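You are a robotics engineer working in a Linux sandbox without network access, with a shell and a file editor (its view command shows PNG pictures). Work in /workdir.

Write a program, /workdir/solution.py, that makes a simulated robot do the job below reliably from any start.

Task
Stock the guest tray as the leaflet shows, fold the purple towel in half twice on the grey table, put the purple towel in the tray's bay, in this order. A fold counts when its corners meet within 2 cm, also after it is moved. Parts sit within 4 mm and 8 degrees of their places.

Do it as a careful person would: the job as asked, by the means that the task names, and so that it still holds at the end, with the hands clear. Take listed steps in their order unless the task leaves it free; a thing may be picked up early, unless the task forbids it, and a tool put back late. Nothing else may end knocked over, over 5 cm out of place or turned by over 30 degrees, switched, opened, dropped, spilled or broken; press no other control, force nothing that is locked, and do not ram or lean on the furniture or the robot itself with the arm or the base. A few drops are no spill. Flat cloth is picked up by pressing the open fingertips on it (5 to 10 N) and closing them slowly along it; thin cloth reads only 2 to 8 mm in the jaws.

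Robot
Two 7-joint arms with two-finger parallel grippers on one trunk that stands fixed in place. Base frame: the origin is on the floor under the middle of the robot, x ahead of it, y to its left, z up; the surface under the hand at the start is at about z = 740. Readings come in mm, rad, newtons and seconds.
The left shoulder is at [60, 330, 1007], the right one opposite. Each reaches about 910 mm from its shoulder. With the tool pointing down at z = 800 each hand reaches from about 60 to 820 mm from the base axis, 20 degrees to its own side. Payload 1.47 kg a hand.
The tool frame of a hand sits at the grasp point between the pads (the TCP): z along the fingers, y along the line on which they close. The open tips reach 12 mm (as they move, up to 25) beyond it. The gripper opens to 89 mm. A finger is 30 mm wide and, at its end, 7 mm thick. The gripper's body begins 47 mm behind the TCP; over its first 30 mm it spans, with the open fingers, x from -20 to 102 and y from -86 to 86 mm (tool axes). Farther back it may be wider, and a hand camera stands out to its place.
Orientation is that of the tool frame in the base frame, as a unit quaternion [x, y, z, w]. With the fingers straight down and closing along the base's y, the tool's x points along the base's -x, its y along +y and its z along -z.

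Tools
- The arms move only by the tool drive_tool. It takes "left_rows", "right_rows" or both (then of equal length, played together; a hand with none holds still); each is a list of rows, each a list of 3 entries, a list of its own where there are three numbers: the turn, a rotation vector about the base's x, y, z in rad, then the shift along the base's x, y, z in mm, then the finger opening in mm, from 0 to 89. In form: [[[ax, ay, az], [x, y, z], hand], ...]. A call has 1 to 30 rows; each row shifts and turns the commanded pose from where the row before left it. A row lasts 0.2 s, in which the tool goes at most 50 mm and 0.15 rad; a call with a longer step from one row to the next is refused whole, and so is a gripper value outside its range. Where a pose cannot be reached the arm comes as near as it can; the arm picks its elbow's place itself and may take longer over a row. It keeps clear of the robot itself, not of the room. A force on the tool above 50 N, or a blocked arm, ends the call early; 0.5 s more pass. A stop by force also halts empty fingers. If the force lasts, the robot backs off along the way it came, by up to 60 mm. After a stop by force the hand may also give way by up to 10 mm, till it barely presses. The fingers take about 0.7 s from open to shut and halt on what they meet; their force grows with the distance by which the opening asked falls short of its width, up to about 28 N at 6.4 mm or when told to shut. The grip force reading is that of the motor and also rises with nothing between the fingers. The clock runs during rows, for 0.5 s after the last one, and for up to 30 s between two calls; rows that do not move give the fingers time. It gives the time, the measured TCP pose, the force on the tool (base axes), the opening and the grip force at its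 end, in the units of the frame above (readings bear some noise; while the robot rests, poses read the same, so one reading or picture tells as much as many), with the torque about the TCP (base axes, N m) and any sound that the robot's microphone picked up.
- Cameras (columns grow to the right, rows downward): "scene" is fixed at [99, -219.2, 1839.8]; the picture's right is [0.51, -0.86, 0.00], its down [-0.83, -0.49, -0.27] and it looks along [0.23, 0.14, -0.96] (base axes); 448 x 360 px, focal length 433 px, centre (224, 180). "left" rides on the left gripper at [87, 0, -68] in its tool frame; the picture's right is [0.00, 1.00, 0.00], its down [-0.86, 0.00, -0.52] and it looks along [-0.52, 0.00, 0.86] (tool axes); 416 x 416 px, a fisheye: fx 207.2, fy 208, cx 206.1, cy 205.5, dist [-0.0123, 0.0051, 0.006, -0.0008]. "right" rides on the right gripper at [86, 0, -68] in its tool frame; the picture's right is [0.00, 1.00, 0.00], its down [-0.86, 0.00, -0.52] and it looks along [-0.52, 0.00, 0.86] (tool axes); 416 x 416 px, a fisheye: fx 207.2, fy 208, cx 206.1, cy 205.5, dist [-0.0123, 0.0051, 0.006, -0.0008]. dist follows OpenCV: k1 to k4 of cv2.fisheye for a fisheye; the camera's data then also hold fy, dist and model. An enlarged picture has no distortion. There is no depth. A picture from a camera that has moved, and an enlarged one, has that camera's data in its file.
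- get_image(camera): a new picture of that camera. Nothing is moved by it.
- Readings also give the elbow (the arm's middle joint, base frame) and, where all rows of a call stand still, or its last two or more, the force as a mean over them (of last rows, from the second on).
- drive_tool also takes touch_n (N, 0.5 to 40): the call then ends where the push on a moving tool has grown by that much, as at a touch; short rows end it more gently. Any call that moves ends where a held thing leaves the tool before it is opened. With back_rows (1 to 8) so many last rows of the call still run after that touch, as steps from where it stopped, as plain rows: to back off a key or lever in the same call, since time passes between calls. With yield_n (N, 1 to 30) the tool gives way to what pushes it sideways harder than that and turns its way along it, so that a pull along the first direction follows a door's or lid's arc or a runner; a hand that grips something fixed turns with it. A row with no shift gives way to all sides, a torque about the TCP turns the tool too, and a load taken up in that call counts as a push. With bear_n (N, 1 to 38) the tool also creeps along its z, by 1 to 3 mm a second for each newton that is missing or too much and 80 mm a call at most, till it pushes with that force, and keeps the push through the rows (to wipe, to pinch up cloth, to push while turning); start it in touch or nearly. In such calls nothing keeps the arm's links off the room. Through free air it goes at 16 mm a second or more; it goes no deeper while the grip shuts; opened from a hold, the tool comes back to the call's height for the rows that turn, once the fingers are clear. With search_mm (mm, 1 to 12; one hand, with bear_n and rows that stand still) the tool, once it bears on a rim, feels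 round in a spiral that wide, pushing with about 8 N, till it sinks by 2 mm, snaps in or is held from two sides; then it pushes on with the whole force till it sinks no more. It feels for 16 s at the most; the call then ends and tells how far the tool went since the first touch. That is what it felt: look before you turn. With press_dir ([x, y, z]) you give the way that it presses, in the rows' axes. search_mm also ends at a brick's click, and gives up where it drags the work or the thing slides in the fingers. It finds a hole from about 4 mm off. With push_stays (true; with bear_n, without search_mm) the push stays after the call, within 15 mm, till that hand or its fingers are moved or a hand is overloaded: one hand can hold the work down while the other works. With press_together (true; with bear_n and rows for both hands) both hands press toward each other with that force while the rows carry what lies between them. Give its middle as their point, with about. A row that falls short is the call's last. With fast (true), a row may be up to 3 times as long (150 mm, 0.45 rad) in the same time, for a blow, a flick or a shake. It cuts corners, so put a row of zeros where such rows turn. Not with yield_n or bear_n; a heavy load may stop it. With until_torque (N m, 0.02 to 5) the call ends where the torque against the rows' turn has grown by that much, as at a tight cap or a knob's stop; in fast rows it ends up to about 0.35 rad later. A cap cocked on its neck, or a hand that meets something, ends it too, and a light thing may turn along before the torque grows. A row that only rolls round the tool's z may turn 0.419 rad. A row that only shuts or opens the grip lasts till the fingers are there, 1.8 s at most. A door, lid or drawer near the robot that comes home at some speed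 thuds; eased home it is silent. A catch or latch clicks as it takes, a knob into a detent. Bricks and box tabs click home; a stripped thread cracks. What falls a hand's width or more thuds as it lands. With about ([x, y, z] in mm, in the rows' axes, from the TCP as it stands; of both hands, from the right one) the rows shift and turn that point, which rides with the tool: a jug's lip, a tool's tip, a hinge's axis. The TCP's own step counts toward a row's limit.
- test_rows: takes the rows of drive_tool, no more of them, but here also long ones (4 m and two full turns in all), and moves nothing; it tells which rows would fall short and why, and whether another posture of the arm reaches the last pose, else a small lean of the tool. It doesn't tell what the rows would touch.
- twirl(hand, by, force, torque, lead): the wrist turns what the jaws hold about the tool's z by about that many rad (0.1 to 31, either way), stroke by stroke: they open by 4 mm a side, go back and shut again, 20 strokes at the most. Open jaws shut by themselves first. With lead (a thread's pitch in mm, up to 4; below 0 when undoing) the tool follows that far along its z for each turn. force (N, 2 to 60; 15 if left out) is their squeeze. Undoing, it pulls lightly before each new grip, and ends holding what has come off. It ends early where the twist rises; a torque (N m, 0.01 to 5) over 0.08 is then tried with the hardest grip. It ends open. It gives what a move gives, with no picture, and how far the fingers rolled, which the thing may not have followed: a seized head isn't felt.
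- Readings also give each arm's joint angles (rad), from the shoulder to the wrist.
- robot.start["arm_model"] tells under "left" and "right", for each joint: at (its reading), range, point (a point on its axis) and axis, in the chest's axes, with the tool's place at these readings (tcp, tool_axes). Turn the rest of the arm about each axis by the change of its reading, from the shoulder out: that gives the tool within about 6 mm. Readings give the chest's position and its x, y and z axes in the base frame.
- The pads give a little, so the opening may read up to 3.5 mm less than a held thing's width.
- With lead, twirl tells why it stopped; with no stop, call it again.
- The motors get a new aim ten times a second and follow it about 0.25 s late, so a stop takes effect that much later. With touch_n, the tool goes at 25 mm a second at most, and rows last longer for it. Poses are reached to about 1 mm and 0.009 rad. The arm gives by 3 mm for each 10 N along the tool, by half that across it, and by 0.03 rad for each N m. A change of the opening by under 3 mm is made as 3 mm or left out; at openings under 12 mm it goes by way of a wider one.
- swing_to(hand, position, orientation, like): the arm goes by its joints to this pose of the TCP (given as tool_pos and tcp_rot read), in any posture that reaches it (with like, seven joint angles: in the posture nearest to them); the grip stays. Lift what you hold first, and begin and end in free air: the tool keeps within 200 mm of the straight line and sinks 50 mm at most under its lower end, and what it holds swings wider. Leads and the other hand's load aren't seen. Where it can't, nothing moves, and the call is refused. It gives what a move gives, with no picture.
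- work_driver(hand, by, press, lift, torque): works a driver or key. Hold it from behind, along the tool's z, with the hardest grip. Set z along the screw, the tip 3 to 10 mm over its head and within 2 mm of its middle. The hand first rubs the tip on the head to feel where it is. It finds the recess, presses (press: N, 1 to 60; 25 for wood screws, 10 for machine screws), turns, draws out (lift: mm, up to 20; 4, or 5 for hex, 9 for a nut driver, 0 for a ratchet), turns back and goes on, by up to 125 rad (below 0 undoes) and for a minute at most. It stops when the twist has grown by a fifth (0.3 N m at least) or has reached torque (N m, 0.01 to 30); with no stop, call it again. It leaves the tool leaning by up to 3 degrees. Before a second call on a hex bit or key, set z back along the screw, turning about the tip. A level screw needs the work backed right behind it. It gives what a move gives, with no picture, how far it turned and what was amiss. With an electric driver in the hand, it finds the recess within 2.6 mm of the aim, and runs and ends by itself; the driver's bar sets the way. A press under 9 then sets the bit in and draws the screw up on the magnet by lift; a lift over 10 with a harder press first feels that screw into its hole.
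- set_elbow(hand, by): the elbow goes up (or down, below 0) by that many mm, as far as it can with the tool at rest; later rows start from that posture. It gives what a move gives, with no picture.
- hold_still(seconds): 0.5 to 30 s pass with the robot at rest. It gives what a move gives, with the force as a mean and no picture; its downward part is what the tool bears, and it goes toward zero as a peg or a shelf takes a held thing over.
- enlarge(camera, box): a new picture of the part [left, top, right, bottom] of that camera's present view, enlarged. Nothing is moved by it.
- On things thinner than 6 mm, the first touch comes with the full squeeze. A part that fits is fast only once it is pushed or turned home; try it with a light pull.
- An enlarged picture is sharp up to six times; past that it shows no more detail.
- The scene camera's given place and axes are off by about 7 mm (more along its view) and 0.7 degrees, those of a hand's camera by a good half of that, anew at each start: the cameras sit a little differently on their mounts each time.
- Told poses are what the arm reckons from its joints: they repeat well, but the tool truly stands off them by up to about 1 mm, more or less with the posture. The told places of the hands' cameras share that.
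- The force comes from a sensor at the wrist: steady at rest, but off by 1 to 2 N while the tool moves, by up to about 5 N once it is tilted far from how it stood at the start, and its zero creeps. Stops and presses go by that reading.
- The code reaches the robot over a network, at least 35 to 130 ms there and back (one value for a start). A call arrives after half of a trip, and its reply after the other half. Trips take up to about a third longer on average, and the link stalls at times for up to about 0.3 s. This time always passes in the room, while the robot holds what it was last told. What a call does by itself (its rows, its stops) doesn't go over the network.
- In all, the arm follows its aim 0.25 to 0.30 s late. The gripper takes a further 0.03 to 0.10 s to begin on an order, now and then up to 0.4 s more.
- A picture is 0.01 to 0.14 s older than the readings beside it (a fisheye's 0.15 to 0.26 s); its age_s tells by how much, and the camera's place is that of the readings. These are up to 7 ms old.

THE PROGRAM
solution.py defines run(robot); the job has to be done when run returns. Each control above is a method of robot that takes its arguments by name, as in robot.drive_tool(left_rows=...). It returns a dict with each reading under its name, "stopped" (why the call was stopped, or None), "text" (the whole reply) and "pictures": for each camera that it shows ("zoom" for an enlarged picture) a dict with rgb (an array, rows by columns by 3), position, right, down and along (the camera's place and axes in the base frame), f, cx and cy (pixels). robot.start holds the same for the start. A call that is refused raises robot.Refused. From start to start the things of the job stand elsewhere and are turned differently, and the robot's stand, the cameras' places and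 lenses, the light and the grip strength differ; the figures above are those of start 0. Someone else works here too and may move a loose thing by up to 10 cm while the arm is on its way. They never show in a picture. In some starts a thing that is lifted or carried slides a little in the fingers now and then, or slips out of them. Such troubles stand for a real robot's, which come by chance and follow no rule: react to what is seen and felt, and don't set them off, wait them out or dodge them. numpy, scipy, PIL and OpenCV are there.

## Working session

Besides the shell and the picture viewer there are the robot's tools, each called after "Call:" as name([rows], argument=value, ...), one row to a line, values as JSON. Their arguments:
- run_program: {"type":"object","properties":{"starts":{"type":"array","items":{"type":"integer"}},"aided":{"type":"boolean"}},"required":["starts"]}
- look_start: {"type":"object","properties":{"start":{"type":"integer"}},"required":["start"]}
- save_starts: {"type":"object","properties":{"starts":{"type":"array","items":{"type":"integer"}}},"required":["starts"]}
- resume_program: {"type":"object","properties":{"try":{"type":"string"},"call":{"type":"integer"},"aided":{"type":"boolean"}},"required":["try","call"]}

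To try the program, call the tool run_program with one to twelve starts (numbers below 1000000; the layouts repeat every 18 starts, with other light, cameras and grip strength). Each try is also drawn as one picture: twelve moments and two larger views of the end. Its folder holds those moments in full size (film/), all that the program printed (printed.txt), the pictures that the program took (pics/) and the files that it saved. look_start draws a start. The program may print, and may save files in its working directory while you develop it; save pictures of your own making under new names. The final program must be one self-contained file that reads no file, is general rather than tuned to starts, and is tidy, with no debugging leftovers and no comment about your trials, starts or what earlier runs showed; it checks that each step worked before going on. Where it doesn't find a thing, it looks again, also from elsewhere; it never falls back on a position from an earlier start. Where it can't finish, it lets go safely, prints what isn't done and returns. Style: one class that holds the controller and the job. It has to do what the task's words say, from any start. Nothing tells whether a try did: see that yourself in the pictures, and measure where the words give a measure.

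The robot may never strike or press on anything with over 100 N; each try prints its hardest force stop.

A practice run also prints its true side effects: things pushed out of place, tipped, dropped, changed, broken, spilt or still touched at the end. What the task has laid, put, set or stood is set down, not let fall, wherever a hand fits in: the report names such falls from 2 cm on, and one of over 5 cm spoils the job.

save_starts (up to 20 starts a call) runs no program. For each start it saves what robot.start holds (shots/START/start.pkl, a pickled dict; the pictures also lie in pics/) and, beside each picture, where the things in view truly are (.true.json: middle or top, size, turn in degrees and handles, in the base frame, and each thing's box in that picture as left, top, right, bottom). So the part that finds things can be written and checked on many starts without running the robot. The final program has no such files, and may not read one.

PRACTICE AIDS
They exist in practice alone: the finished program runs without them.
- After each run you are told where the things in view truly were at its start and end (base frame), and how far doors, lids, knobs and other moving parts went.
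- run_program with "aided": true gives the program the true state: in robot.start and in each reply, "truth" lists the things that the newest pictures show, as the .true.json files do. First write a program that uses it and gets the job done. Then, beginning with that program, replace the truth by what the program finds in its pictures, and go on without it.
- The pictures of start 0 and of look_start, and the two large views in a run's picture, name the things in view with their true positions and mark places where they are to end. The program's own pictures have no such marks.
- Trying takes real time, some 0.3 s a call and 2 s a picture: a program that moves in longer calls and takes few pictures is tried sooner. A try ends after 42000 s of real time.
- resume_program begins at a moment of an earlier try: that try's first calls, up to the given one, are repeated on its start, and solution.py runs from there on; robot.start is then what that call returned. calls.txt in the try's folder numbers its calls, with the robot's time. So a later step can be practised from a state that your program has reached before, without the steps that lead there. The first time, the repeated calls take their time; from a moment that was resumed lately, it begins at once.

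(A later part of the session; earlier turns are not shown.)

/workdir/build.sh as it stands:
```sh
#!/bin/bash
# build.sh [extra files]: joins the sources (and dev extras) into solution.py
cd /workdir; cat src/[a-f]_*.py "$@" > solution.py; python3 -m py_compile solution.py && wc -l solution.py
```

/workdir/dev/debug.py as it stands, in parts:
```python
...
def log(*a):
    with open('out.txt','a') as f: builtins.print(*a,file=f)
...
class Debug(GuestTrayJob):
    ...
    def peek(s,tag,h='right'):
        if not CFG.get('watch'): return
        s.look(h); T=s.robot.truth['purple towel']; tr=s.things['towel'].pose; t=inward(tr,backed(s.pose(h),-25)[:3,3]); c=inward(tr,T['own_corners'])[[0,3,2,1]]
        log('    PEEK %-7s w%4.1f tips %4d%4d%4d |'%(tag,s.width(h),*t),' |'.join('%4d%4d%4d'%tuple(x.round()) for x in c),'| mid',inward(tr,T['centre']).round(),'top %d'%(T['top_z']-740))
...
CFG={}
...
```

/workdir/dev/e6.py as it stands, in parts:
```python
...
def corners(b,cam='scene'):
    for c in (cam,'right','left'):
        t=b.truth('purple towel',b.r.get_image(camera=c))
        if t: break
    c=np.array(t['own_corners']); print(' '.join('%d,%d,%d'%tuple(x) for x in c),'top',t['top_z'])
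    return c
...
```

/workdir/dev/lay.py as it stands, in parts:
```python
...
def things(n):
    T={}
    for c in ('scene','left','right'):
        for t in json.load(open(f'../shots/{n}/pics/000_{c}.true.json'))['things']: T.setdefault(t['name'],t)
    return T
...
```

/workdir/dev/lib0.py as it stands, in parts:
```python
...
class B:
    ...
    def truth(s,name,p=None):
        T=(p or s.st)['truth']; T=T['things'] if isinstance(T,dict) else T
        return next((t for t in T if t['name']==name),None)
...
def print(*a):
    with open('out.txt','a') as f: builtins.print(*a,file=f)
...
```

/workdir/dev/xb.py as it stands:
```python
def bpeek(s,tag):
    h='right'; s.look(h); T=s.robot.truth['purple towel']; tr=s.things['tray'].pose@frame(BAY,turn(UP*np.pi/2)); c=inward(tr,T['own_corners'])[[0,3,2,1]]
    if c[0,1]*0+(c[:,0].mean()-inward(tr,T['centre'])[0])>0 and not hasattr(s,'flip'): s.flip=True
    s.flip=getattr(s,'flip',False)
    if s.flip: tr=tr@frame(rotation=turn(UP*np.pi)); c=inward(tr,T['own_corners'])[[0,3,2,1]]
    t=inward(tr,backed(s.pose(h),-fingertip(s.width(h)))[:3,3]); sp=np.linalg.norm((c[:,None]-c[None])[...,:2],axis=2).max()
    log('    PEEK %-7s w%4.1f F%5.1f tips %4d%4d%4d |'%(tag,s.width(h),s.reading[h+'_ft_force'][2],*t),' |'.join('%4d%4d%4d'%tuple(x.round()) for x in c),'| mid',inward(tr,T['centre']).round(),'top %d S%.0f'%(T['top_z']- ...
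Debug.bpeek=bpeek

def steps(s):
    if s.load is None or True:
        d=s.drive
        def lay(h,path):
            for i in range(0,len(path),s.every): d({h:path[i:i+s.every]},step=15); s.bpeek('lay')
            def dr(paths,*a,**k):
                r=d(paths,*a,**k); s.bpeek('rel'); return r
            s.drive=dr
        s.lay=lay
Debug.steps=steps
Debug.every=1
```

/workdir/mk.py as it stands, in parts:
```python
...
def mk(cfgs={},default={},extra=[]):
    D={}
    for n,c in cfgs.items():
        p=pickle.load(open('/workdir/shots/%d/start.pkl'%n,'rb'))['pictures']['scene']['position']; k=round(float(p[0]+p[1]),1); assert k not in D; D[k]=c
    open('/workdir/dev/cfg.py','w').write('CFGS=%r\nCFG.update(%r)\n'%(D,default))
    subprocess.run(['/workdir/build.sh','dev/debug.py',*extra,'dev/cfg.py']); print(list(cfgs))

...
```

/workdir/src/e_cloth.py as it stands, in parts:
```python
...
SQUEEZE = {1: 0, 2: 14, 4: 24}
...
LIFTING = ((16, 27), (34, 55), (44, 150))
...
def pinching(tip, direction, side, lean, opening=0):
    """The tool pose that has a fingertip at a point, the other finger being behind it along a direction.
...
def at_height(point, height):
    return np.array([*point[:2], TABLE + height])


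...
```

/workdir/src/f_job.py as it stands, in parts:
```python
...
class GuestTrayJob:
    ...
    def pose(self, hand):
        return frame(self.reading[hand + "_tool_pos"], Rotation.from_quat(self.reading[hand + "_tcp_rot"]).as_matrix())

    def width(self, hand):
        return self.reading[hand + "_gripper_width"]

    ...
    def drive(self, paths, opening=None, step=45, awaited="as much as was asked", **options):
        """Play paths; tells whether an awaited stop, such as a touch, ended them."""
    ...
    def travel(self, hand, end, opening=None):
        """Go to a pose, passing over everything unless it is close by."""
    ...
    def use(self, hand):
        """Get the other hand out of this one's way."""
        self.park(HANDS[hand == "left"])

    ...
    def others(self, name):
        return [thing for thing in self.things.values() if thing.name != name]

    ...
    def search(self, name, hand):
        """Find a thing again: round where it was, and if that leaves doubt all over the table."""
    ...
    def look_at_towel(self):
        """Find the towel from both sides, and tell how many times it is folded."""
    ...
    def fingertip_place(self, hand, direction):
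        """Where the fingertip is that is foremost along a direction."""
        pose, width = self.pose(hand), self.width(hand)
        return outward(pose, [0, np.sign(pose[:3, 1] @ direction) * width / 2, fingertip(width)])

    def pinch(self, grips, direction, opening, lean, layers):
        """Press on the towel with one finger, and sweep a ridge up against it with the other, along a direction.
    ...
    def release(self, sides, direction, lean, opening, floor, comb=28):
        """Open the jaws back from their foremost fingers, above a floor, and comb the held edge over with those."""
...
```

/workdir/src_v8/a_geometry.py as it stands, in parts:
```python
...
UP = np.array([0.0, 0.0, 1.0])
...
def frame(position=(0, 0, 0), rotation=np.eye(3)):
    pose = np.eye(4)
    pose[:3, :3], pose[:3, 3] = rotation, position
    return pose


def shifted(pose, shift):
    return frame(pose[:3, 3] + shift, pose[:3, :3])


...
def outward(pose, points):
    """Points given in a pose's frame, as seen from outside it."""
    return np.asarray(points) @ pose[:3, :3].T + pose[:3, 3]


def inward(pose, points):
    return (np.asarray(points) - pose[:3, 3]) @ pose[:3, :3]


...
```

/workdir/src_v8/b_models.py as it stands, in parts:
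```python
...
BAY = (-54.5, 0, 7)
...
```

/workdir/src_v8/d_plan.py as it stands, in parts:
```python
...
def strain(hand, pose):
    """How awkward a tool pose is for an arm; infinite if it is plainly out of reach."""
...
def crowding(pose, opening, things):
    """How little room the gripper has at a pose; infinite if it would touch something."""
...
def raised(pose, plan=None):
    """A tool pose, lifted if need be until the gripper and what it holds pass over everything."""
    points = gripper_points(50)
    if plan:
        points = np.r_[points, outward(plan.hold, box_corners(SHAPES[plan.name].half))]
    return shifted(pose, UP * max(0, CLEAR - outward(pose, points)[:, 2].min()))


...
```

View /workdir/v/a.png

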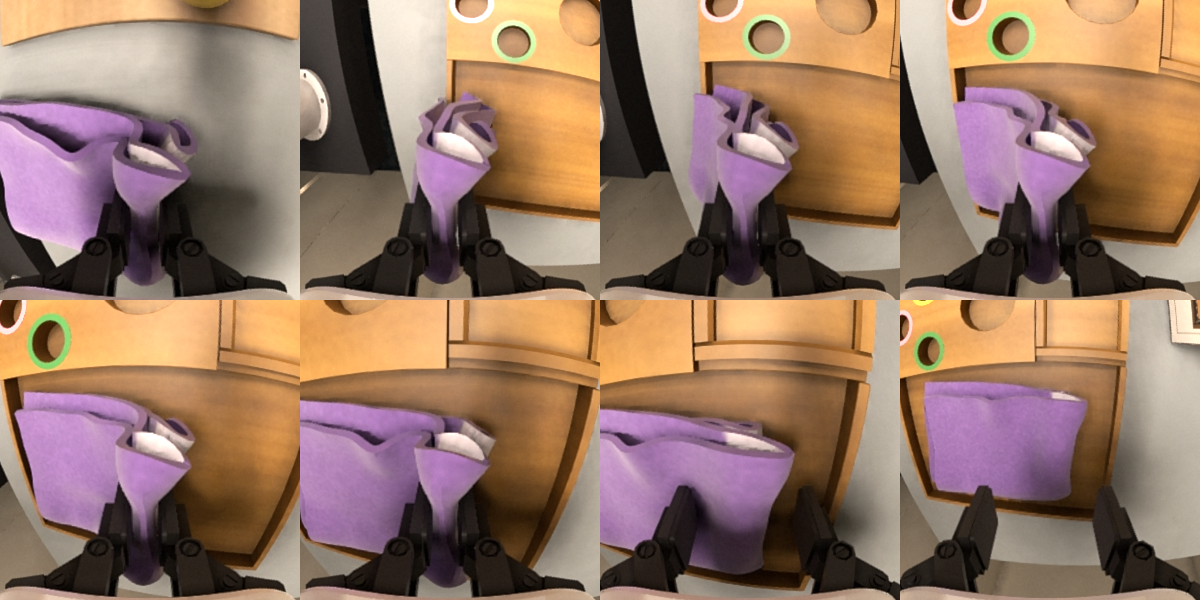

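```bash
cd /workdir; cat > dev/xc.py <<'E'
def draw(s,h,place,direction,by):
    start=min((pinching(at_height(place,17),direction,side,0) for side in(-1,1)),key=lambda p:strain(h,p)); end=shifted(start,direction*by)
    s.travel(h,shifted(start,UP*50),0); s.drive({h:[start,start,end,end,shifted(end,UP*50)]},step=10)
def carry_towel(s):
    h='right'; C=CFG['c']; T=s.things['towel']; s.use(h); d=C['d']; lean=C['lean']
    if d>0:
        draw(s,h,outward(T.pose,[T.size[0]/2-25,0,0]),T.pose[:3,0],330-T.corners[0,0]); s.look_at_towel(); s.use(h); T=s.things['towel']
    ahead,left=T.pose[:3,0],T.pose[:3,1]; s.peek('before')
    c=inward(T.pose,s.robot.truth['purple towel']['own_corners']); place=outward(T.pose,[c[:,0].mean()+C['a'],c[:,1].max()-C['b'],0])
    def lay(side,way):
        tr=s.things['tray'].pose; A=tr[:3,1]*way; last=outward(tr,BAY)+A*(C['a']-86+C.get('last',0))+np.cross(UP,A)*(65-C['b'])
        return [pinching(last+A*da+UP*z,A*d,side,l,14) for da,z,l in C['path']]
    O=[t for t in s.others('towel') if t.name!='tray']
    side,way=min(product((-1,1),repeat=2),key=lambda o:strain(h,lay(*o)[0])+strain(h,lay(*o)[-1])+crowding(lay(*o)[-1],60,O)+strain(h,pinching(at_height(place,30),ahead*d,o[0],lean)))
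    log('   side,way',side,way); SQUEEZE[4]=C['sq']
    s.pinch({h:(place,side)},ahead*d,C['o'],lean,4); s.load=SimpleNamespace(name='bundle',hand=h,hold=frame(UP*100))
    toward=1 if C['a']<86 else -1
    s.drive({h:[shifted(s.pose(h),ahead*toward*out+UP*up) for out,up in LIFTING]},step=20)
    path=lay(side,way); s.travel(h,raised(path[0],s.load)); s.bpeek('hang')
    s.drive({h:path},step=15); s.bpeek('down'); s.load=None; A=s.things['tray'].pose[:3,1]*way
    if 'spread' in C:
        tip=s.fingertip_place(h,A*d); w=s.width(h); OP=[s.openings[h]]*4+[*np.arange(C['o'],w+3,-3.4)[::-1]]
        s.drive({h:[pinching(tip,A*d,side,0,max(o,w)) for o in OP]},OP,bear_n=C['spread'],awaited='left the tool'); s.bpeek('spread')
        tip=s.fingertip_place(h,A*d)
        s.drive({h:[pinching(at_height(tip,7+14)+A*d*e,A*d,side,-.3,C['o']) for e in(0,C['drag'],C['drag'])]},C['o'],step=8); s.bpeek('drag')
        s.drive({h:[shifted(s.pose(h),UP*90)]},step=25)
    else: s.release({h:side},A*d,C.get('back',.15),C.get('open',55),C.get('floor',13),C.get('comb',0))
    s.bpeek('free')
Debug.carry_towel=carry_towel; Debug.final=lambda s:None
E
cat > sb.py <<'E'
import sys,re,glob,numpy as np
for d in sorted(glob.glob('/workdir/runs/%s_start*'%sys.argv[1]),key=lambda d:eval(open(d+'/out.txt').readline()[4:]).get('tag','')):
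    L=open(d+'/out.txt').read().split('\n'); c=eval(L[0][4:]); out='%3s %s'%(d.split('start')[1],c.get('tag',''))
    i=[k for k,l in enumerate(L) if l.startswith('carry_towel')]
    for l in L[i[0] if i else 0:]:
        if 'PEEK' in l and l.split()[1] in sys.argv[2].split(','):
            n=np.array(re.findall(r'-?\d+',l.split('tips')[1]),int); P=n[3:15].reshape(4,3); R=P-P[0]; sp=np.linalg.norm((P[:,None]-P[None])[...,:2],axis=2).max()
            k=l.split()[1]; out+=' | %s %s'%(k[:2],' '.join('%d,%d'%tuple(x[:2]) for x in R[1:]))
            out+=' w%s z%s'%(re.search(r' w *(\d+)',l[14:]).group(1),','.join(str(z-n[2]) for z in P[:,2])) if k in('pinched','hang','down') else ' t%d S%.0f'%(n[18],sp)
            if k=='free': out+=' mid %d,%d c0 %d,%d'%(*n[15:17],*P[0,:2])
    print(out+''.join(' !!'+l.strip()[22:80] for l in L if 'TROUBLE' in l))
E
cat > b2.py <<'E'
from mk import mk
def scoop(a,lean,b=30,sq=0,rev=0,z=20,**k):
    L=172-a; path=[(.8*L,L+20,lean),(.7*L,L-10,lean),(.42*L,.55*L,lean),(.15*L,42,lean),(0-rev,max(30,z),lean),(0,z,lean)]
    return dict(d=1,a=a,b=b,o=round((a+14)/(1-lean*lean/2)),lean=lean,sq=sq,path=path,**k)
def far(b,sq):
    return dict(d=-1,a=112,b=b,o=76,lean=.3,sq=sq,last=10,path=[(-145,135,.3),(-105,112,.3),(-66,80,.3),(-33,46,.3),(-10,24,.2),(0,18,.15)])
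def omega(a,o):
    return dict(d=-1,a=a,b=28,o=o,lean=0,sq=0,last=25,spread=6,drag=40,path=[(50,120,0),(45,85,0),(15,55,0),(-18,36,0),(0,18,0)])
V={'a 55/.3':scoop(55,.3),'b 55/.3 rev':scoop(55,.3,rev=20),'c 42/.3':scoop(42,.3),'d 42/.45':scoop(42,.45),'e 32/.45':scoop(32,.45,b=25),'f 55/.45':scoop(55,.45),
   'g 42/.45 b45':scoop(42,.45,b=45),'h 42/.3 z32':scoop(42,.3,z=32),'i far 30/0':far(30,0),'j far 22/14':far(22,14),'k om 22/70':omega(22,70),'l om 32/88':omega(32,88)}
S=[0,3,8,10,11,1,2,12,13,14,17,35]
mk({s:dict(towel=1,watch=1,tag=k,c=V[k],fold=dict(ahead=-3)) for s,k in zip(S,V)},extra=['dev/xb.py','dev/xc.py'])
E
python3 b2.py
```

```text
1794 solution.py
[0, 3, 8, 10, 11, 1, 2, 12, 13, 14, 17, 35]
```

Call:
run_program(starts=[0,3,8,10,11,1,2,12,13,14,17,35], aided=true)

```text
start 0: the program ran to its end; ended at 206 s after 96 calls; force stops 0; side effects: none; picture: runs/053_start0/film.png
truly, at the start (base frame, mm): bamboo guest tray middle [435.0, -358.0, 752.0], turned 82.0 degrees; white soap dish middle [317.0, 407.0, 758.0], turned -135.0 degrees; bamboo soap rack middle [438.0, 376.0, 753.0], turned -111.0 degrees; orange guest soap middle [297.0, 317.0, 762.0], turned -6.0 degrees; blue tooth mug middle [398.0, 227.0, 790.0], turned -92.0 degrees; green guest bottle middle [308.0, 241.0, 790.0], turned -2.0 degrees; pink guest bottle middle [328.0, 195.0, 790.0], turned 175.0 degrees; yellow guest bottle middle [390.0, 157.0, 790.0], turned -2.0 degrees; purple towel middle [426.0, 20.0, 743.0], its own corners [[256.0, 148.0, 754.0], [248.0, -98.0, 743.0], [592.0, -106.0, 743.0], [603.0, 136.0, 744.0]], 100% lying open; grey table top [645.0, -20.0, 740.0], turned -90.0 degrees; tray's bay top [428.0, -412.0, 747.0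], turned 82.0 degrees; guest tray leaflet middle [712.0, -111.0, 873.0], turned -90.0 degrees; toiletries board middle [355.0, 289.0, 744.0], turned -92.0 degrees
truly, at the end (base frame, mm): bamboo guest tray middle [435.0, -358.0, 752.0], turned 82.0 degrees; white soap dish middle [317.0, 407.0, 758.0], turned -135.0 degrees; bamboo soap rack middle [438.0, 376.0, 753.0], turned -111.0 degrees; orange guest soap middle [297.0, 317.0, 762.0], turned -6.0 degrees; blue tooth mug middle [398.0, 227.0, 790.0], turned -92.0 degrees; green guest bottle middle [309.0, 241.0, 790.0], turned 0.0 degrees; pink guest bottle middle [336.0, 217.0, 790.0], turned 150.0 degrees; yellow guest bottle middle [390.0, 157.0, 790.0], turned -2.0 degrees; purple towel middle [427.0, -416.0, 762.0], its own corners [[498.0, -479.0, 750.0], [503.0, -462.0, 773.0], [500.0, -481.0, 761.0], [495.0, -487.0, 754.0]], 25% lying open; grey table top [645.0, -20.0, 740.0], turned -90.0 degrees; tray's bay top [428.0, -412.0, 747.0], turned 82.0 degrees; toiletries board middle [355.0, 289.0, 744.0], turned -92.0 degrees; guest tray leaflet middle [712.0, -111.0, 873.0], turned -90.0 degrees

start 3: the program ran to its end; ended at 198 s after 96 calls; force stops 0; side effects: none; picture: runs/053_start3/film.png
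truly, at the start (base frame, mm): bamboo guest tray middle [410.0, -400.0, 752.0], turned 61.0 degrees; white soap dish middle [412.0, 488.0, 758.0], turned 86.0 degrees; bamboo soap rack middle [403.0, 376.0, 753.0], turned -84.0 degrees; orange guest soap middle [320.0, 336.0, 762.0], turned 154.0 degrees; blue tooth mug middle [410.0, 281.0, 790.0], turned -84.0 degrees; green guest bottle middle [295.0, 434.0, 790.0], turned 158.0 degrees; pink guest bottle middle [343.0, 239.0, 790.0], turned 56.0 degrees; yellow guest bottle middle [440.0, 211.0, 790.0], turned -11.0 degrees; purple towel middle [443.0, 58.0, 744.0], its own corners [[267.0, 177.0, 751.0], [273.0, -70.0, 743.0], [614.0, -57.0, 752.0], [612.0, 184.0, 750.0]], 100% lying open; grey table top [645.0, 30.0, 740.0], turned -90.0 degrees; tray's bay top [383.0, -447.0, 747.0], turned 61.0 degrees; toiletries board middle [359.0, 336.0, 744.0], turned -84.0 degrees; guest tray leaflet middle [710.0, -20.0, 873.0], turned -90.0 degrees
truly, at the end (base frame, mm): bamboo guest tray middle [410.0, -400.0, 752.0], turned 61.0 degrees; white soap dish middle [412.0, 488.0, 758.0], turned 86.0 degrees; bamboo soap rack middle [403.0, 376.0, 753.0], turned -84.0 degrees; orange guest soap middle [320.0, 336.0, 762.0], turned 154.0 degrees; blue tooth mug middle [410.0, 281.0, 790.0], turned -84.0 degrees; pink guest bottle middle [343.0, 239.0, 790.0], turned 56.0 degrees; yellow guest bottle middle [440.0, 211.0, 790.0], turned -11.0 degrees; purple towel middle [391.0, -462.0, 762.0], its own corners [[445.0, -544.0, 750.0], [443.0, -534.0, 777.0], [440.0, -546.0, 759.0], [440.0, -547.0, 753.0]], 27% lying open; grey table top [645.0, 30.0, 740.0], turned -90.0 degrees; tray's bay top [383.0, -447.0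, 747.0], turned 61.0 degrees; toiletries board middle [359.0, 336.0, 744.0], turned -84.0 degrees

start 8: the program ran to its end; ended at 192 s after 93 calls; force stops 0; side effects: none; picture: runs/053_start8/film.png
truly, at the start (base frame, mm): bamboo guest tray middle [472.0, -346.0, 752.0], turned 112.0 degrees; white soap dish middle [387.0, 452.0, 758.0], turned -107.0 degrees; bamboo soap rack middle [448.0, 345.0, 753.0], turned -90.0 degrees; orange guest soap middle [307.0, 332.0, 760.0], turned -1.0 degrees; blue tooth mug middle [445.0, 250.0, 790.0], turned -90.0 degrees; green guest bottle middle [531.0, 173.0, 754.0], turned 92.0 degrees; pink guest bottle middle [362.0, 268.0, 790.0], turned -133.0 degrees; yellow guest bottle middle [440.0, 180.0, 790.0], turned 0.0 degrees; purple towel middle [499.0, -6.0, 744.0], its own corners [[326.0, 119.0, 743.0], [325.0, -129.0, 743.0], [665.0, -127.0, 754.0], [668.0, 114.0, 760.0]], 100% lying open; grey table top [695.0, -20.0, 740.0], turned -90.0 degrees; tray's bay top [492.0, -397.0, 747.0], turned 112.0 degrees; toiletries board middle [400.0, 310.0, 744.0], turned -90.0 degrees; guest tray leaflet middle [760.0, -70.0, 873.0], turned -90.0 degrees
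truly, at the end (base frame, mm): bamboo guest tray middle [472.0, -346.0, 752.0], turned 112.0 degrees; white soap dish middle [387.0, 452.0, 758.0], turned -107.0 degrees; bamboo soap rack middle [448.0, 345.0, 753.0], turned -90.0 degrees; orange guest soap middle [307.0, 332.0, 760.0], turned -1.0 degrees; blue tooth mug middle [445.0, 250.0, 790.0], turned -90.0 degrees; green guest bottle middle [531.0, 173.0, 754.0], turned 92.0 degrees; pink guest bottle middle [362.0, 268.0, 790.0], turned -133.0 degrees; yellow guest bottle middle [440.0, 180.0, 790.0], turned 0.0 degrees; purple towel middle [502.0, -412.0, 763.0], its own corners [[585.0, -427.0, 750.0], [593.0, -406.0, 774.0], [599.0, -416.0, 756.0], [590.0, -435.0, 755.0]], 27% lying open; grey table top [695.0, -20.0, 740.0], turned -90.0 degrees; tray's bay top [492.0, -397.0, 747.0], turned 112.0 degrees; toiletries board middle [400.0, 310.0, 744.0], turned -90.0 degrees; guest tray leaflet middle [760.0, -70.0, 873.0], turned -90.0 degrees

start 10: the program ran to its end; ended at 197 s after 94 calls; force stops 0; side effects: none; picture: runs/053_start10/film.png
truly, at the start (base frame, mm): bamboo guest tray middle [416.0, -436.0, 752.0], turned 75.0 degrees; white soap dish middle [344.0, 412.0, 758.0], turned -80.0 degrees; bamboo soap rack middle [437.0, 260.0, 750.0], turned -82.0 degrees; orange guest soap middle [324.0, 309.0, 762.0], turned -34.0 degrees; blue tooth mug middle [384.0, 145.0, 790.0], turned -79.0 degrees; green guest bottle middle [327.0, 207.0, 790.0], turned 3.0 degrees; pink guest bottle middle [409.0, 363.0, 790.0], turned -84.0 degrees; yellow guest bottle middle [288.0, 143.0, 790.0], turned 59.0 degrees; purple towel middle [436.0, -33.0, 744.0],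 its own corners [[269.0, 100.0, 743.0], [257.0, -147.0, 743.0], [598.0, -162.0, 749.0], [613.0, 79.0, 756.0]], 100% lying open; grey table top [645.0, -70.0, 740.0], turned -90.0 degrees; tray's bay top [402.0, -489.0, 747.0], turned 75.0 degrees; guest tray leaflet middle [695.0, -173.0, 873.0], turned -90.0 degrees; toiletries board middle [350.0, 260.0, 744.0], turned -90.0 degrees
truly, at the end (base frame, mm): bamboo guest tray middle [416.0, -436.0, 752.0], turned 75.0 degrees; white soap dish middle [344.0, 412.0, 758.0], turned -80.0 degrees; bamboo soap rack middle [437.0, 260.0, 750.0], turned -82.0 degrees; orange guest soap middle [324.0, 309.0, 762.0], turned -34.0 degrees; blue tooth mug middle [384.0, 145.0, 790.0], turned -79.0 degrees; green guest bottle middle [327.0, 210.0, 790.0], turned 1.0 degrees; pink guest bottle middle [409.0, 363.0, 790.0], turned -84.0 degrees; yellow guest bottle middle [286.0, 149.0, 790.0], turned 83.0 degrees; purple towel middle [392.0, -493.0, 764.0], its own corners [[379.0, -550.0, 750.0], [475.0, -549.0, 766.0], [475.0, -565.0, 752.0], [452.0, -564.0, 750.0]], 25% lying open; grey table top [645.0, -70.0, 740.0], turned -90.0 degrees; tray's bay top [402.0, -489.0, 747.0], turned 75.0 degrees; toiletries board middle [350.0, 260.0, 744.0], turned -90.0 degrees; guest tray leaflet middle [701.0, -174.0, 873.0], turned -91.0 degrees

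start 11: the program ran to its end; ended at 181 s after 84 calls; force stops 0; side effects: gt towel is still touched; picture: runs/053_start11/film.png
truly, at the start (base frame, mm): bamboo guest tray middle [435.0, -423.0, 752.0], turned 92.0 degrees; white soap dish middle [287.0, 382.0, 758.0], turned -88.0 degrees; bamboo soap rack middle [407.0, 295.0, 753.0], turned -86.0 degrees; orange guest soap middle [314.0, 279.0, 762.0], turned 4.0 degrees; blue tooth mug middle [409.0, 200.0, 790.0], turned -86.0 degrees; green guest bottle middle [235.0, 162.0, 754.0], turned -81.0 degrees; pink guest bottle middle [345.0, 157.0, 790.0], turned 177.0 degrees; yellow guest bottle middle [435.0, 383.0, 790.0], turned -37.0 degrees; purple towel middle [452.0, -45.0, 744.0], its own corners [[276.0, 76.0, 743.0], [282.0, -172.0, 743.0], [618.0, -161.0, 760.0], [618.0, 80.0, 760.0]], 100% lying open; grey table top [645.0, -70.0, 740.0], turned -90.0 degrees; tray's bay top [437.0, -478.0, 747.0], turned 92.0 degrees; toiletries board middle [361.0, 257.0, 744.0], turned -86.0 degrees; guest tray leaflet middle [710.0, -120.0, 873.0], turned -90.0 degrees
truly, at the end (base frame, mm): bamboo guest tray middle [435.0, -423.0, 752.0], turned 92.0 degrees; white soap dish middle [287.0, 382.0, 758.0], turned -88.0 degrees; bamboo soap rack middle [407.0, 295.0, 753.0], turned -86.0 degrees; orange guest soap middle [314.0, 279.0, 762.0], turned 4.0 degrees; blue tooth mug middle [409.0, 200.0, 790.0], turned -86.0 degrees; green guest bottle middle [235.0, 162.0, 754.0], turned -81.0 degrees; pink guest bottle middle [343.0, 156.0, 790.0], turned 176.0 degrees; yellow guest bottle middle [435.0, 383.0, 790.0], turned -37.0 degrees; purple towel middle [425.0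, -14.0, 752.0], its own corners [[368.0, 36.0, 752.0], [361.0, 40.0, 778.0], [360.0, 49.0, 770.0], [365.0, 46.0, 757.0]], 25% lying open; grey table top [645.0, -70.0, 740.0], turned -90.0 degrees; tray's bay top [437.0, -478.0, 747.0], turned 92.0 degrees; toiletries board middle [361.0, 257.0, 744.0], turned -86.0 degrees; guest tray leaflet middle [710.0, -120.0, 873.0], turned -90.0 degrees
CRASH

start 1: the program ran to its end; ended at 200 s after 93 calls; force stops 0; side effects: none; picture: runs/053_start1/film.png
truly, at the start (base frame, mm): bamboo guest tray middle [473.0, -526.0, 752.0], turned 17.0 degrees; white soap dish middle [354.0, 349.0, 758.0], turned 50.0 degrees; bamboo soap rack middle [444.0, 246.0, 753.0], turned -93.0 degrees; orange guest soap middle [375.0, 219.0, 762.0], turned -3.0 degrees; blue tooth mug middle [401.0, 135.0, 790.0], turned -139.0 degrees; green guest bottle middle [319.0, 114.0, 790.0], turned 174.0 degrees; pink guest bottle middle [359.0, 66.0, 790.0], turned 172.0 degrees; yellow guest bottle middle [480.0, 401.0, 754.0], turned -3.0 degrees; purple towel middle [492.0, -101.0, 743.0], its own corners [[322.0, 28.0, 743.0], [315.0, -220.0, 743.0], [658.0, -226.0, 743.0], [666.0, 15.0, 756.0]], 100% lying open; grey table top [695.0, -120.0, 740.0], turned -90.0 degrees; tray's bay top [421.0, -542.0, 747.0], turned 17.0 degrees; toiletries board middle [395.0, 214.0, 744.0], turned -93.0 degrees; guest tray leaflet middle [760.0, -170.0, 873.0], turned -90.0 degrees
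truly, at the end (base frame, mm): bamboo guest tray middle [473.0, -526.0, 752.0], turned 17.0 degrees; white soap dish middle [354.0, 349.0, 758.0], turned 50.0 degrees; bamboo soap rack middle [444.0, 246.0, 753.0], turned -93.0 degrees; orange guest soap middle [375.0, 219.0, 762.0], turned -3.0 degrees; blue tooth mug middle [401.0, 135.0, 790.0], turned -139.0 degrees; green guest bottle middle [319.0, 114.0, 790.0], turned 174.0 degrees; pink guest bottle middle [357.0, 131.0, 763.0], turned -179.0 degrees; yellow guest bottle middle [480.0, 401.0, 754.0], turned -3.0 degrees; purple towel middle [415.0, -515.0, 766.0], its own corners [[393.0, -566.0, 751.0], [395.0, -627.0, 759.0], [384.0, -629.0, 750.0], [360.0, -540.0, 750.0]], 26% lying open; grey table top [695.0, -120.0, 740.0], turned -90.0 degrees; tray's bay top [421.0, -542.0, 747.0], turned 17.0 degrees; toiletries board middle [395.0, 214.0, 744.0], turned -93.0 degrees

start 2: the program ran to its end; ended at 173 s after 86 calls; force stops 0; side effects: none; picture: runs/053_start2/film.png
truly, at the start (base frame, mm): bamboo guest tray middle [414.0, -373.0, 752.0], turned 180.0 degrees; white soap dish middle [302.0, 369.0, 758.0], turned 134.0 degrees; bamboo soap rack middle [401.0, 270.0, 753.0], turned -91.0 degrees; orange guest soap middle [308.0, 262.0, 762.0], turned -1.0 degrees; blue tooth mug middle [412.0, 176.0, 790.0], turned -144.0 degrees; green guest bottle middle [282.0, 205.0, 790.0], turned -107.0 degrees; pink guest bottle middle [285.0, 107.0, 790.0], turned 176.0 degrees; yellow guest bottle middle [333.0, 108.0, 790.0], turned 13.0 degrees; purple towel middle [410.0, -89.0, 743.0], its own corners [[235.0, 36.0, 743.0], [236.0, -212.0, 743.0], [579.0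, -209.0, 743.0], [584.0, 32.0, 744.0]], 100% lying open; grey table top [645.0, -70.0, 740.0], turned -90.0 degrees; tray's bay top [468.0, -374.0, 747.0], turned 180.0 degrees; toiletries board middle [353.0, 236.0, 744.0], turned -91.0 degrees; guest tray leaflet middle [712.0, -99.0, 873.0], turned -90.0 degrees
truly, at the end (base frame, mm): bamboo guest tray middle [414.0, -373.0, 752.0], turned 180.0 degrees; white soap dish middle [302.0, 369.0, 758.0], turned 134.0 degrees; bamboo soap rack middle [401.0, 270.0, 753.0], turned -91.0 degrees; orange guest soap middle [308.0, 262.0, 762.0], turned -1.0 degrees; blue tooth mug middle [412.0, 176.0, 790.0], turned -144.0 degrees; green guest bottle middle [282.0, 205.0, 790.0], turned -107.0 degrees; pink guest bottle middle [282.0, 108.0, 790.0], turned 180.0 degrees; yellow guest bottle middle [348.0, 155.0, 763.0], turned -19.0 degrees; purple towel middle [469.0, -366.0, 763.0], its own corners [[512.0, -306.0, 750.0], [520.0, -292.0, 791.0], [530.0, -286.0, 769.0], [528.0, -290.0, 763.0]], 25% lying open; grey table top [645.0, -70.0, 740.0], turned -90.0 degrees; tray's bay top [468.0, -374.0, 747.0], turned 180.0 degrees; guest tray leaflet middle [712.0, -99.0, 873.0], turned -90.0 degrees; toiletries board middle [353.0, 236.0, 744.0], turned -91.0 degrees

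start 12: the program ran to its end; ended at 194 s after 93 calls; force stops 0; side effects: none; picture: runs/053_start12/film.png
truly, at the start (base frame, mm): bamboo guest tray middle [409.0, -391.0, 752.0], turned -85.0 degrees; white soap dish middle [305.0, 396.0, 758.0], turned 70.0 degrees; bamboo soap rack middle [406.0, 278.0, 753.0], turned -92.0 degrees; orange guest soap middle [279.0, 142.0, 762.0], turned -169.0 degrees; blue tooth mug middle [399.0, 184.0, 790.0], turned -92.0 degrees; green guest bottle middle [279.0, 231.0, 790.0], turned -77.0 degrees; pink guest bottle middle [361.0, 118.0, 790.0], turned 56.0 degrees; yellow guest bottle middle [410.0, 435.0, 754.0], turned -5.0 degrees; purple towel middle [439.0, -49.0, 743.0], its own corners [[266.0, 75.0, 743.0], [266.0, -173.0, 743.0], [608.0, -169.0, 743.0], [612.0, 72.0, 749.0]], 100% lying open; grey table top [645.0, -70.0, 740.0], turned -90.0 degrees; tray's bay top [404.0, -337.0, 747.0], turned -85.0 degrees; toiletries board middle [357.0, 245.0, 744.0], turned -92.0 degrees; guest tray leaflet middle [710.0, -120.0, 873.0], turned -90.0 degrees
truly, at the end (base frame, mm): bamboo guest tray middle [409.0, -391.0, 752.0], turned -85.0 degrees; white soap dish middle [305.0, 396.0, 758.0], turned 70.0 degrees; bamboo soap rack middle [406.0, 278.0, 753.0], turned -92.0 degrees; orange guest soap middle [275.0, 146.0, 762.0], turned -163.0 degrees; blue tooth mug middle [399.0, 184.0, 790.0], turned -92.0 degrees; green guest bottle middle [279.0, 231.0, 790.0], turned -77.0 degrees; pink guest bottle middle [361.0, 118.0, 790.0], turned 56.0 degrees; yellow guest bottle middle [410.0, 435.0, 754.0], turned -5.0 degrees; purple towel middle [413.0, -350.0, 763.0], its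 own corners [[502.0, -388.0, 750.0], [495.0, -382.0, 777.0], [499.0, -391.0, 762.0], [499.0, -393.0, 754.0]], 26% lying open; grey table top [645.0, -70.0, 740.0], turned -90.0 degrees; tray's bay top [404.0, -337.0, 747.0], turned -85.0 degrees; guest tray leaflet middle [710.0, -120.0, 873.0], turned -90.0 degrees; toiletries board middle [357.0, 245.0, 744.0], turned -92.0 degrees

start 13: the program ran to its end; ended at 169 s after 82 calls; force stops 0; side effects: none; picture: runs/053_start13/film.png
truly, at the start (base frame, mm): bamboo guest tray middle [399.0, -321.0, 752.0], turned 96.0 degrees; white soap dish middle [332.0, 475.0, 758.0], turned 3.0 degrees; bamboo soap rack middle [429.0, 415.0, 753.0], turned -178.0 degrees; orange guest soap middle [266.0, 397.0, 761.0], turned 0.0 degrees; blue tooth mug middle [406.0, 307.0, 790.0], turned -87.0 degrees; green guest bottle middle [488.0, 526.0, 754.0], turned 99.0 degrees; pink guest bottle middle [326.0, 275.0, 790.0], turned 137.0 degrees; yellow guest bottle middle [289.0, 220.0, 790.0], turned 34.0 degrees; purple towel middle [451.0, 50.0, 744.0], its own corners [[276.0, 173.0, 743.0], [279.0, -75.0, 743.0], [617.0, -68.0, 757.0], [618.0, 173.0, 760.0]], 100% lying open; grey table top [645.0, 30.0, 740.0], turned -90.0 degrees; tray's bay top [405.0, -375.0, 747.0], turned 96.0 degrees; toiletries board middle [358.0, 364.0, 744.0], turned -87.0 degrees; guest tray leaflet middle [710.0, -20.0, 873.0], turned -90.0 degrees
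truly, at the end (base frame, mm): bamboo guest tray middle [399.0, -321.0, 752.0], turned 96.0 degrees; white soap dish middle [332.0, 475.0, 758.0], turned 3.0 degrees; bamboo soap rack middle [429.0, 415.0, 753.0], turned -178.0 degrees; orange guest soap middle [266.0, 397.0, 761.0], turned 0.0 degrees; blue tooth mug middle [406.0, 307.0, 790.0], turned -87.0 degrees; green guest bottle middle [488.0, 526.0, 754.0], turned 99.0 degrees; pink guest bottle middle [326.0, 275.0, 790.0], turned 137.0 degrees; yellow guest bottle middle [289.0, 220.0, 790.0], turned 34.0 degrees; purple towel middle [402.0, -367.0, 760.0], its own corners [[313.0, -328.0, 750.0], [330.0, -316.0, 774.0], [317.0, -310.0, 760.0], [321.0, -307.0, 752.0]], 27% lying open; grey table top [645.0, 30.0, 740.0], turned -90.0 degrees; tray's bay top [405.0, -375.0, 747.0], turned 96.0 degrees; toiletries board middle [358.0, 364.0, 744.0], turned -87.0 degrees; guest tray leaflet middle [710.0, -20.0, 873.0], turned -90.0 degrees

start 14: the program ran to its end; ended at 146 s after 72 calls; force stops 0; side effects: none; picture: runs/053_start14/film.png
truly, at the start (base frame, mm): bamboo guest tray middle [429.0, -344.0, 752.0], turned -104.0 degrees; white soap dish middle [301.0, 403.0, 758.0], turned -65.0 degrees; bamboo soap rack middle [439.0, 322.0, 750.0], turned -93.0 degrees; orange guest soap middle [351.0, 281.0, 762.0], turned 32.0 degrees; blue tooth mug middle [395.0, 200.0, 790.0], turned -90.0 degrees; green guest bottle middle [335.0, 204.0, 790.0], turned -14.0 degrees; pink guest bottle middle [381.0, 125.0, 790.0], turned -70.0 degrees; yellow guest bottle middle [482.0, 122.0, 754.0], turned 90.0 degrees; purple towel middle [438.0, -35.0, 743.0], its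 own corners [[271.0, 98.0, 743.0], [259.0, -150.0, 743.0], [602.0, -163.0, 743.0], [616.0, 77.0, 753.0]], 100% lying open; grey table top [645.0, -70.0, 740.0], turned -90.0 degrees; tray's bay top [442.0, -291.0, 747.0], turned -104.0 degrees; toiletries board middle [350.0, 260.0, 744.0], turned -90.0 degrees; guest tray leaflet middle [711.0, -104.0, 873.0], turned -90.0 degrees
truly, at the end (base frame, mm): bamboo guest tray middle [429.0, -344.0, 752.0], turned -104.0 degrees; white soap dish middle [301.0, 403.0, 758.0], turned -65.0 degrees; bamboo soap rack middle [439.0, 322.0, 750.0], turned -93.0 degrees; orange guest soap middle [351.0, 281.0, 762.0], turned 32.0 degrees; blue tooth mug middle [395.0, 200.0, 790.0], turned -90.0 degrees; green guest bottle middle [338.0, 212.0, 790.0], turned -20.0 degrees; pink guest bottle middle [381.0, 125.0, 790.0], turned -70.0 degrees; yellow guest bottle middle [482.0, 122.0, 754.0], turned 90.0 degrees; purple towel middle [324.0, 42.0, 752.0], its own corners [[241.0, 95.0, 743.0], [245.0, 92.0, 767.0], [242.0, 107.0, 753.0], [246.0, 107.0, 747.0]], 27% lying open; grey table top [645.0, -70.0, 740.0], turned -90.0 degrees; tray's bay top [442.0, -291.0, 747.0], turned -104.0 degrees; toiletries board middle [350.0, 260.0, 744.0], turned -90.0 degrees; guest tray leaflet middle [711.0, -104.0, 873.0], turned -90.0 degrees
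CRASH

start 17: the program ran to its end; ended at 169 s after 85 calls; force stops 0; side effects: none; picture: runs/053_start17/film.png
truly, at the start (base frame, mm): bamboo guest tray middle [460.0, -461.0, 752.0], turned 6.0 degrees; white soap dish middle [328.0, 403.0, 758.0], turned 161.0 degrees; bamboo soap rack middle [476.0, 386.0, 753.0], turned 23.0 degrees; orange guest soap middle [392.0, 319.0, 762.0], turned 168.0 degrees; blue tooth mug middle [471.0, 238.0, 790.0], turned -79.0 degrees; green guest bottle middle [473.0, 168.0, 790.0], turned -174.0 degrees; pink guest bottle middle [319.0, 116.0, 754.0], turned 102.0 degrees; yellow guest bottle middle [413.0, 167.0, 790.0], turned 47.0 degrees; purple towel middle [490.0, -85.0, 743.0], its own corners [[314.0, 37.0, 743.0], [318.0, -211.0, 743.0], [660.0, -202.0, 744.0], [661.0, 38.0, 748.0]], 100% lying open; grey table top [695.0, -70.0, 740.0], turned -90.0 degrees; tray's bay top [406.0, -466.0, 747.0], turned 6.0 degrees; toiletries board middle [416.0, 288.0, 744.0], turned -79.0 degrees; guest tray leaflet middle [760.0, -120.0, 873.0], turned -90.0 degrees
truly, at the end (base frame, mm): bamboo guest tray middle [460.0, -461.0, 752.0], turned 6.0 degrees; white soap dish middle [328.0, 403.0, 758.0], turned 161.0 degrees; bamboo soap rack middle [476.0, 386.0, 753.0], turned 23.0 degrees; orange guest soap middle [392.0, 319.0, 762.0], turned 168.0 degrees; blue tooth mug middle [471.0, 238.0, 790.0], turned -79.0 degrees; green guest bottle middle [473.0, 168.0, 790.0], turned -174.0 degrees; pink guest bottle middle [319.0, 116.0, 754.0], turned 102.0 degrees; yellow guest bottle middle [413.0, 167.0, 790.0], turned 47.0 degrees; purple towel middle [414.0, -455.0, 760.0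], its own corners [[458.0, -401.0, 750.0], [450.0, -370.0, 772.0], [461.0, -366.0, 757.0], [458.0, -367.0, 750.0]], 26% lying open; grey table top [695.0, -70.0, 740.0], turned -90.0 degrees; tray's bay top [406.0, -466.0, 747.0], turned 6.0 degrees; toiletries board middle [416.0, 288.0, 744.0], turned -79.0 degrees; guest tray leaflet middle [760.0, -120.0, 873.0], turned -90.0 degrees

start 35: the program ran to its end; ended at 179 s after 90 calls; force stops 0; side effects: none; picture: runs/053_start35/film.png
truly, at the start (base frame, mm): bamboo guest tray middle [460.0, -461.0, 752.0], turned 6.0 degrees; white soap dish middle [328.0, 403.0, 758.0], turned 161.0 degrees; bamboo soap rack middle [476.0, 386.0, 753.0], turned 23.0 degrees; orange guest soap middle [392.0, 319.0, 762.0], turned 168.0 degrees; blue tooth mug middle [471.0, 238.0, 790.0], turned -79.0 degrees; green guest bottle middle [473.0, 168.0, 790.0], turned -174.0 degrees; pink guest bottle middle [319.0, 116.0, 754.0], turned 102.0 degrees; yellow guest bottle middle [413.0, 167.0, 790.0], turned 47.0 degrees; purple towel middle [490.0, -85.0, 743.0], its own corners [[314.0, 37.0, 743.0], [318.0, -211.0, 743.0], [660.0, -202.0, 744.0], [661.0, 38.0, 748.0]], 100% lying open; grey table top [695.0, -70.0, 740.0], turned -90.0 degrees; tray's bay top [406.0, -466.0, 747.0], turned 6.0 degrees; toiletries board middle [416.0, 288.0, 744.0], turned -79.0 degrees; guest tray leaflet middle [760.0, -120.0, 873.0], turned -90.0 degrees
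truly, at the end (base frame, mm): bamboo guest tray middle [460.0, -461.0, 752.0], turned 6.0 degrees; white soap dish middle [328.0, 403.0, 758.0], turned 161.0 degrees; bamboo soap rack middle [476.0, 386.0, 753.0], turned 23.0 degrees; orange guest soap middle [392.0, 319.0, 762.0], turned 168.0 degrees; blue tooth mug middle [471.0, 238.0, 790.0], turned -79.0 degrees; green guest bottle middle [473.0, 168.0, 790.0], turned -174.0 degrees; pink guest bottle middle [319.0, 116.0, 754.0], turned 102.0 degrees; yellow guest bottle middle [413.0, 167.0, 790.0], turned 47.0 degrees; purple towel middle [420.0, -463.0, 768.0], its own corners [[476.0, -495.0, 750.0], [443.0, -360.0, 758.0], [466.0, -382.0, 750.0], [482.0, -485.0, 751.0]], 21% lying open; grey table top [695.0, -70.0, 740.0], turned -90.0 degrees; tray's bay top [406.0, -466.0, 747.0], turned 6.0 degrees; toiletries board middle [416.0, 288.0, 744.0], turned -79.0 degrees; guest tray leaflet middle [760.0, -120.0, 873.0], turned -90.0 degrees
```

```bash
cd /workdir; python3 sb.py 053 before,pinched,down,free
```

```text
  0 a 55/.3 | pi 5,12 14,-232 31,-244 w14 z-2,6,23,-2 | be 5,11 1,8 6,-5 t33 S16 | pi -2,9 -5,7 -4,-3 w14 z-1,5,14,47 | do -1,13 -6,5 -7,-12 w12 z-3,8,16,46 | fr 2,8 -2,2 -3,-18 t38 S26 mid 0,4 c0 -79,57
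  3 b 55/.3 rev | pi 6,11 17,-232 35,-244 w14 z-2,7,26,-2 | be 6,11 0,8 7,3 t35 S13 | pi -1,12 -4,10 -2,5 w14 z-1,6,11,48 | do -2,14 -7,9 -6,-5 w12 z-5,5,13,47 | fr 3,5 4,4 7,-8 t33 S14 mid -14,9 c0 -101,54
  8 c 42/.3 | pi 0,8 13,-234 26,-243 w15 z-2,9,29,-2 | be 0,8 -5,5 0,-4 t30 S12 | pi -7,7 -6,7 2,0 w15 z1,7,12,36 | do -10,10 -7,2 -5,-8 w8 z-4,7,24,36 | fr -1,10 -17,-5 -15,-16 t38 S30 mid -3,17 c0 -75,62
 10 d 42/.45 | pi 0,7 8,-234 27,-240 w14 z-2,8,21,-2 | be 0,7 -5,12 2,-1 t32 S15 | pi -2,7 -11,4 -3,0 w15 z-3,4,15,33 | do -64,-2 -72,-3 -71,-20 w8 z-14,-3,17,31 | fr -74,-6 -96,-11 -92,-26 t41 S97 mid 10,6 c0 7,64
 11 e 32/.45 | pi 1,11 17,-230 37,-238 w15 z-1,9,25,-1 | be 1,10 -1,13 8,5 t33 S13 !!r('the towel is not between the fingers')
  1 f 55/.45 | pi -1,10 13,-232 30,-240 w16 z-1,9,31,-1 | be -1,9 -3,12 5,1 t33 S14 | pi -3,8 -9,8 -2,1 w16 z-3,3,6,33 | do 36,24 -31,22 -36,21 w6 z-13,-15,13,31 | fr 35,24 -57,27 -59,16 t56 S94 mid 28,-2 c0 -15,34
  2 g 42/.45 b45 | pi -1,10 15,-229 32,-239 w13 z-2,8,24,-2 | be -2,11 -4,11 3,2 t31 S12 | pi -8,8 -5,13 15,7 w16 z-8,5,14,39 | do -11,6 -11,10 6,1 w11 z-13,4,26,39 | fr -16,15 -20,17 -14,7 t44 S26 mid -7,1 c0 -67,44
 12 h 42/.3 z32 | pi 5,11 20,-232 36,-241 w14 z-1,8,27,-1 | be 3,11 5,10 11,4 t32 S12 | pi -1,7 -4,9 2,4 w16 z-4,2,34,34 | do -4,7 -8,0 0,-6 w12 z-1,6,35,35 | fr 4,4 4,2 7,-7 t37 S11 mid -8,14 c0 -94,60
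 13 i far 30/0 | pi 7,12 17,-231 33,-243 w14 z-1,8,23,-1 | be 6,13 2,10 9,6 t37 S14 | pi 7,13 3,10 10,6 w16 z-8,-4,3,16 | do 11,20 7,17 19,9 w15 z-15,-13,-5,10 | fr 10,20 6,18 18,10 t36 S22 mid -1,8 c0 -85,57
 14 j far 22/14 | pi 6,12 20,-230 38,-240 w12 z-2,7,19,-2 | be 4,12 0,12 4,-3 t36 S16 !!r('the towel has moved')
 17 k om 22/70 | pi 3,7 14,-237 28,-242 w16 z-2,9,26,-2 | be 2,6 1,10 7,-5 t34 S16 | pi 3,6 2,10 8,-3 w17 z-12,-9,-5,-2 | do -34,6 -32,7 -22,-4 w14 z-19,-15,-9,-4 | fr -34,4 -35,7 -32,-4 t34 S36 mid -11,8 c0 -60,57
 35 l om 32/88 | pi 3,8 16,-232 32,-243 w16 z-1,9,28,-1 | be 2,8 0,10 6,-4 t36 S15 | pi 2,8 1,10 13,-3 w23 z-11,-7,0,12 | do -21,1 -33,-2 -61,-11 w17 z-19,-19,-19,-9 | fr -10,7 -114,2 -138,-19 t55 S139 mid -2,15 c0 36,67
```

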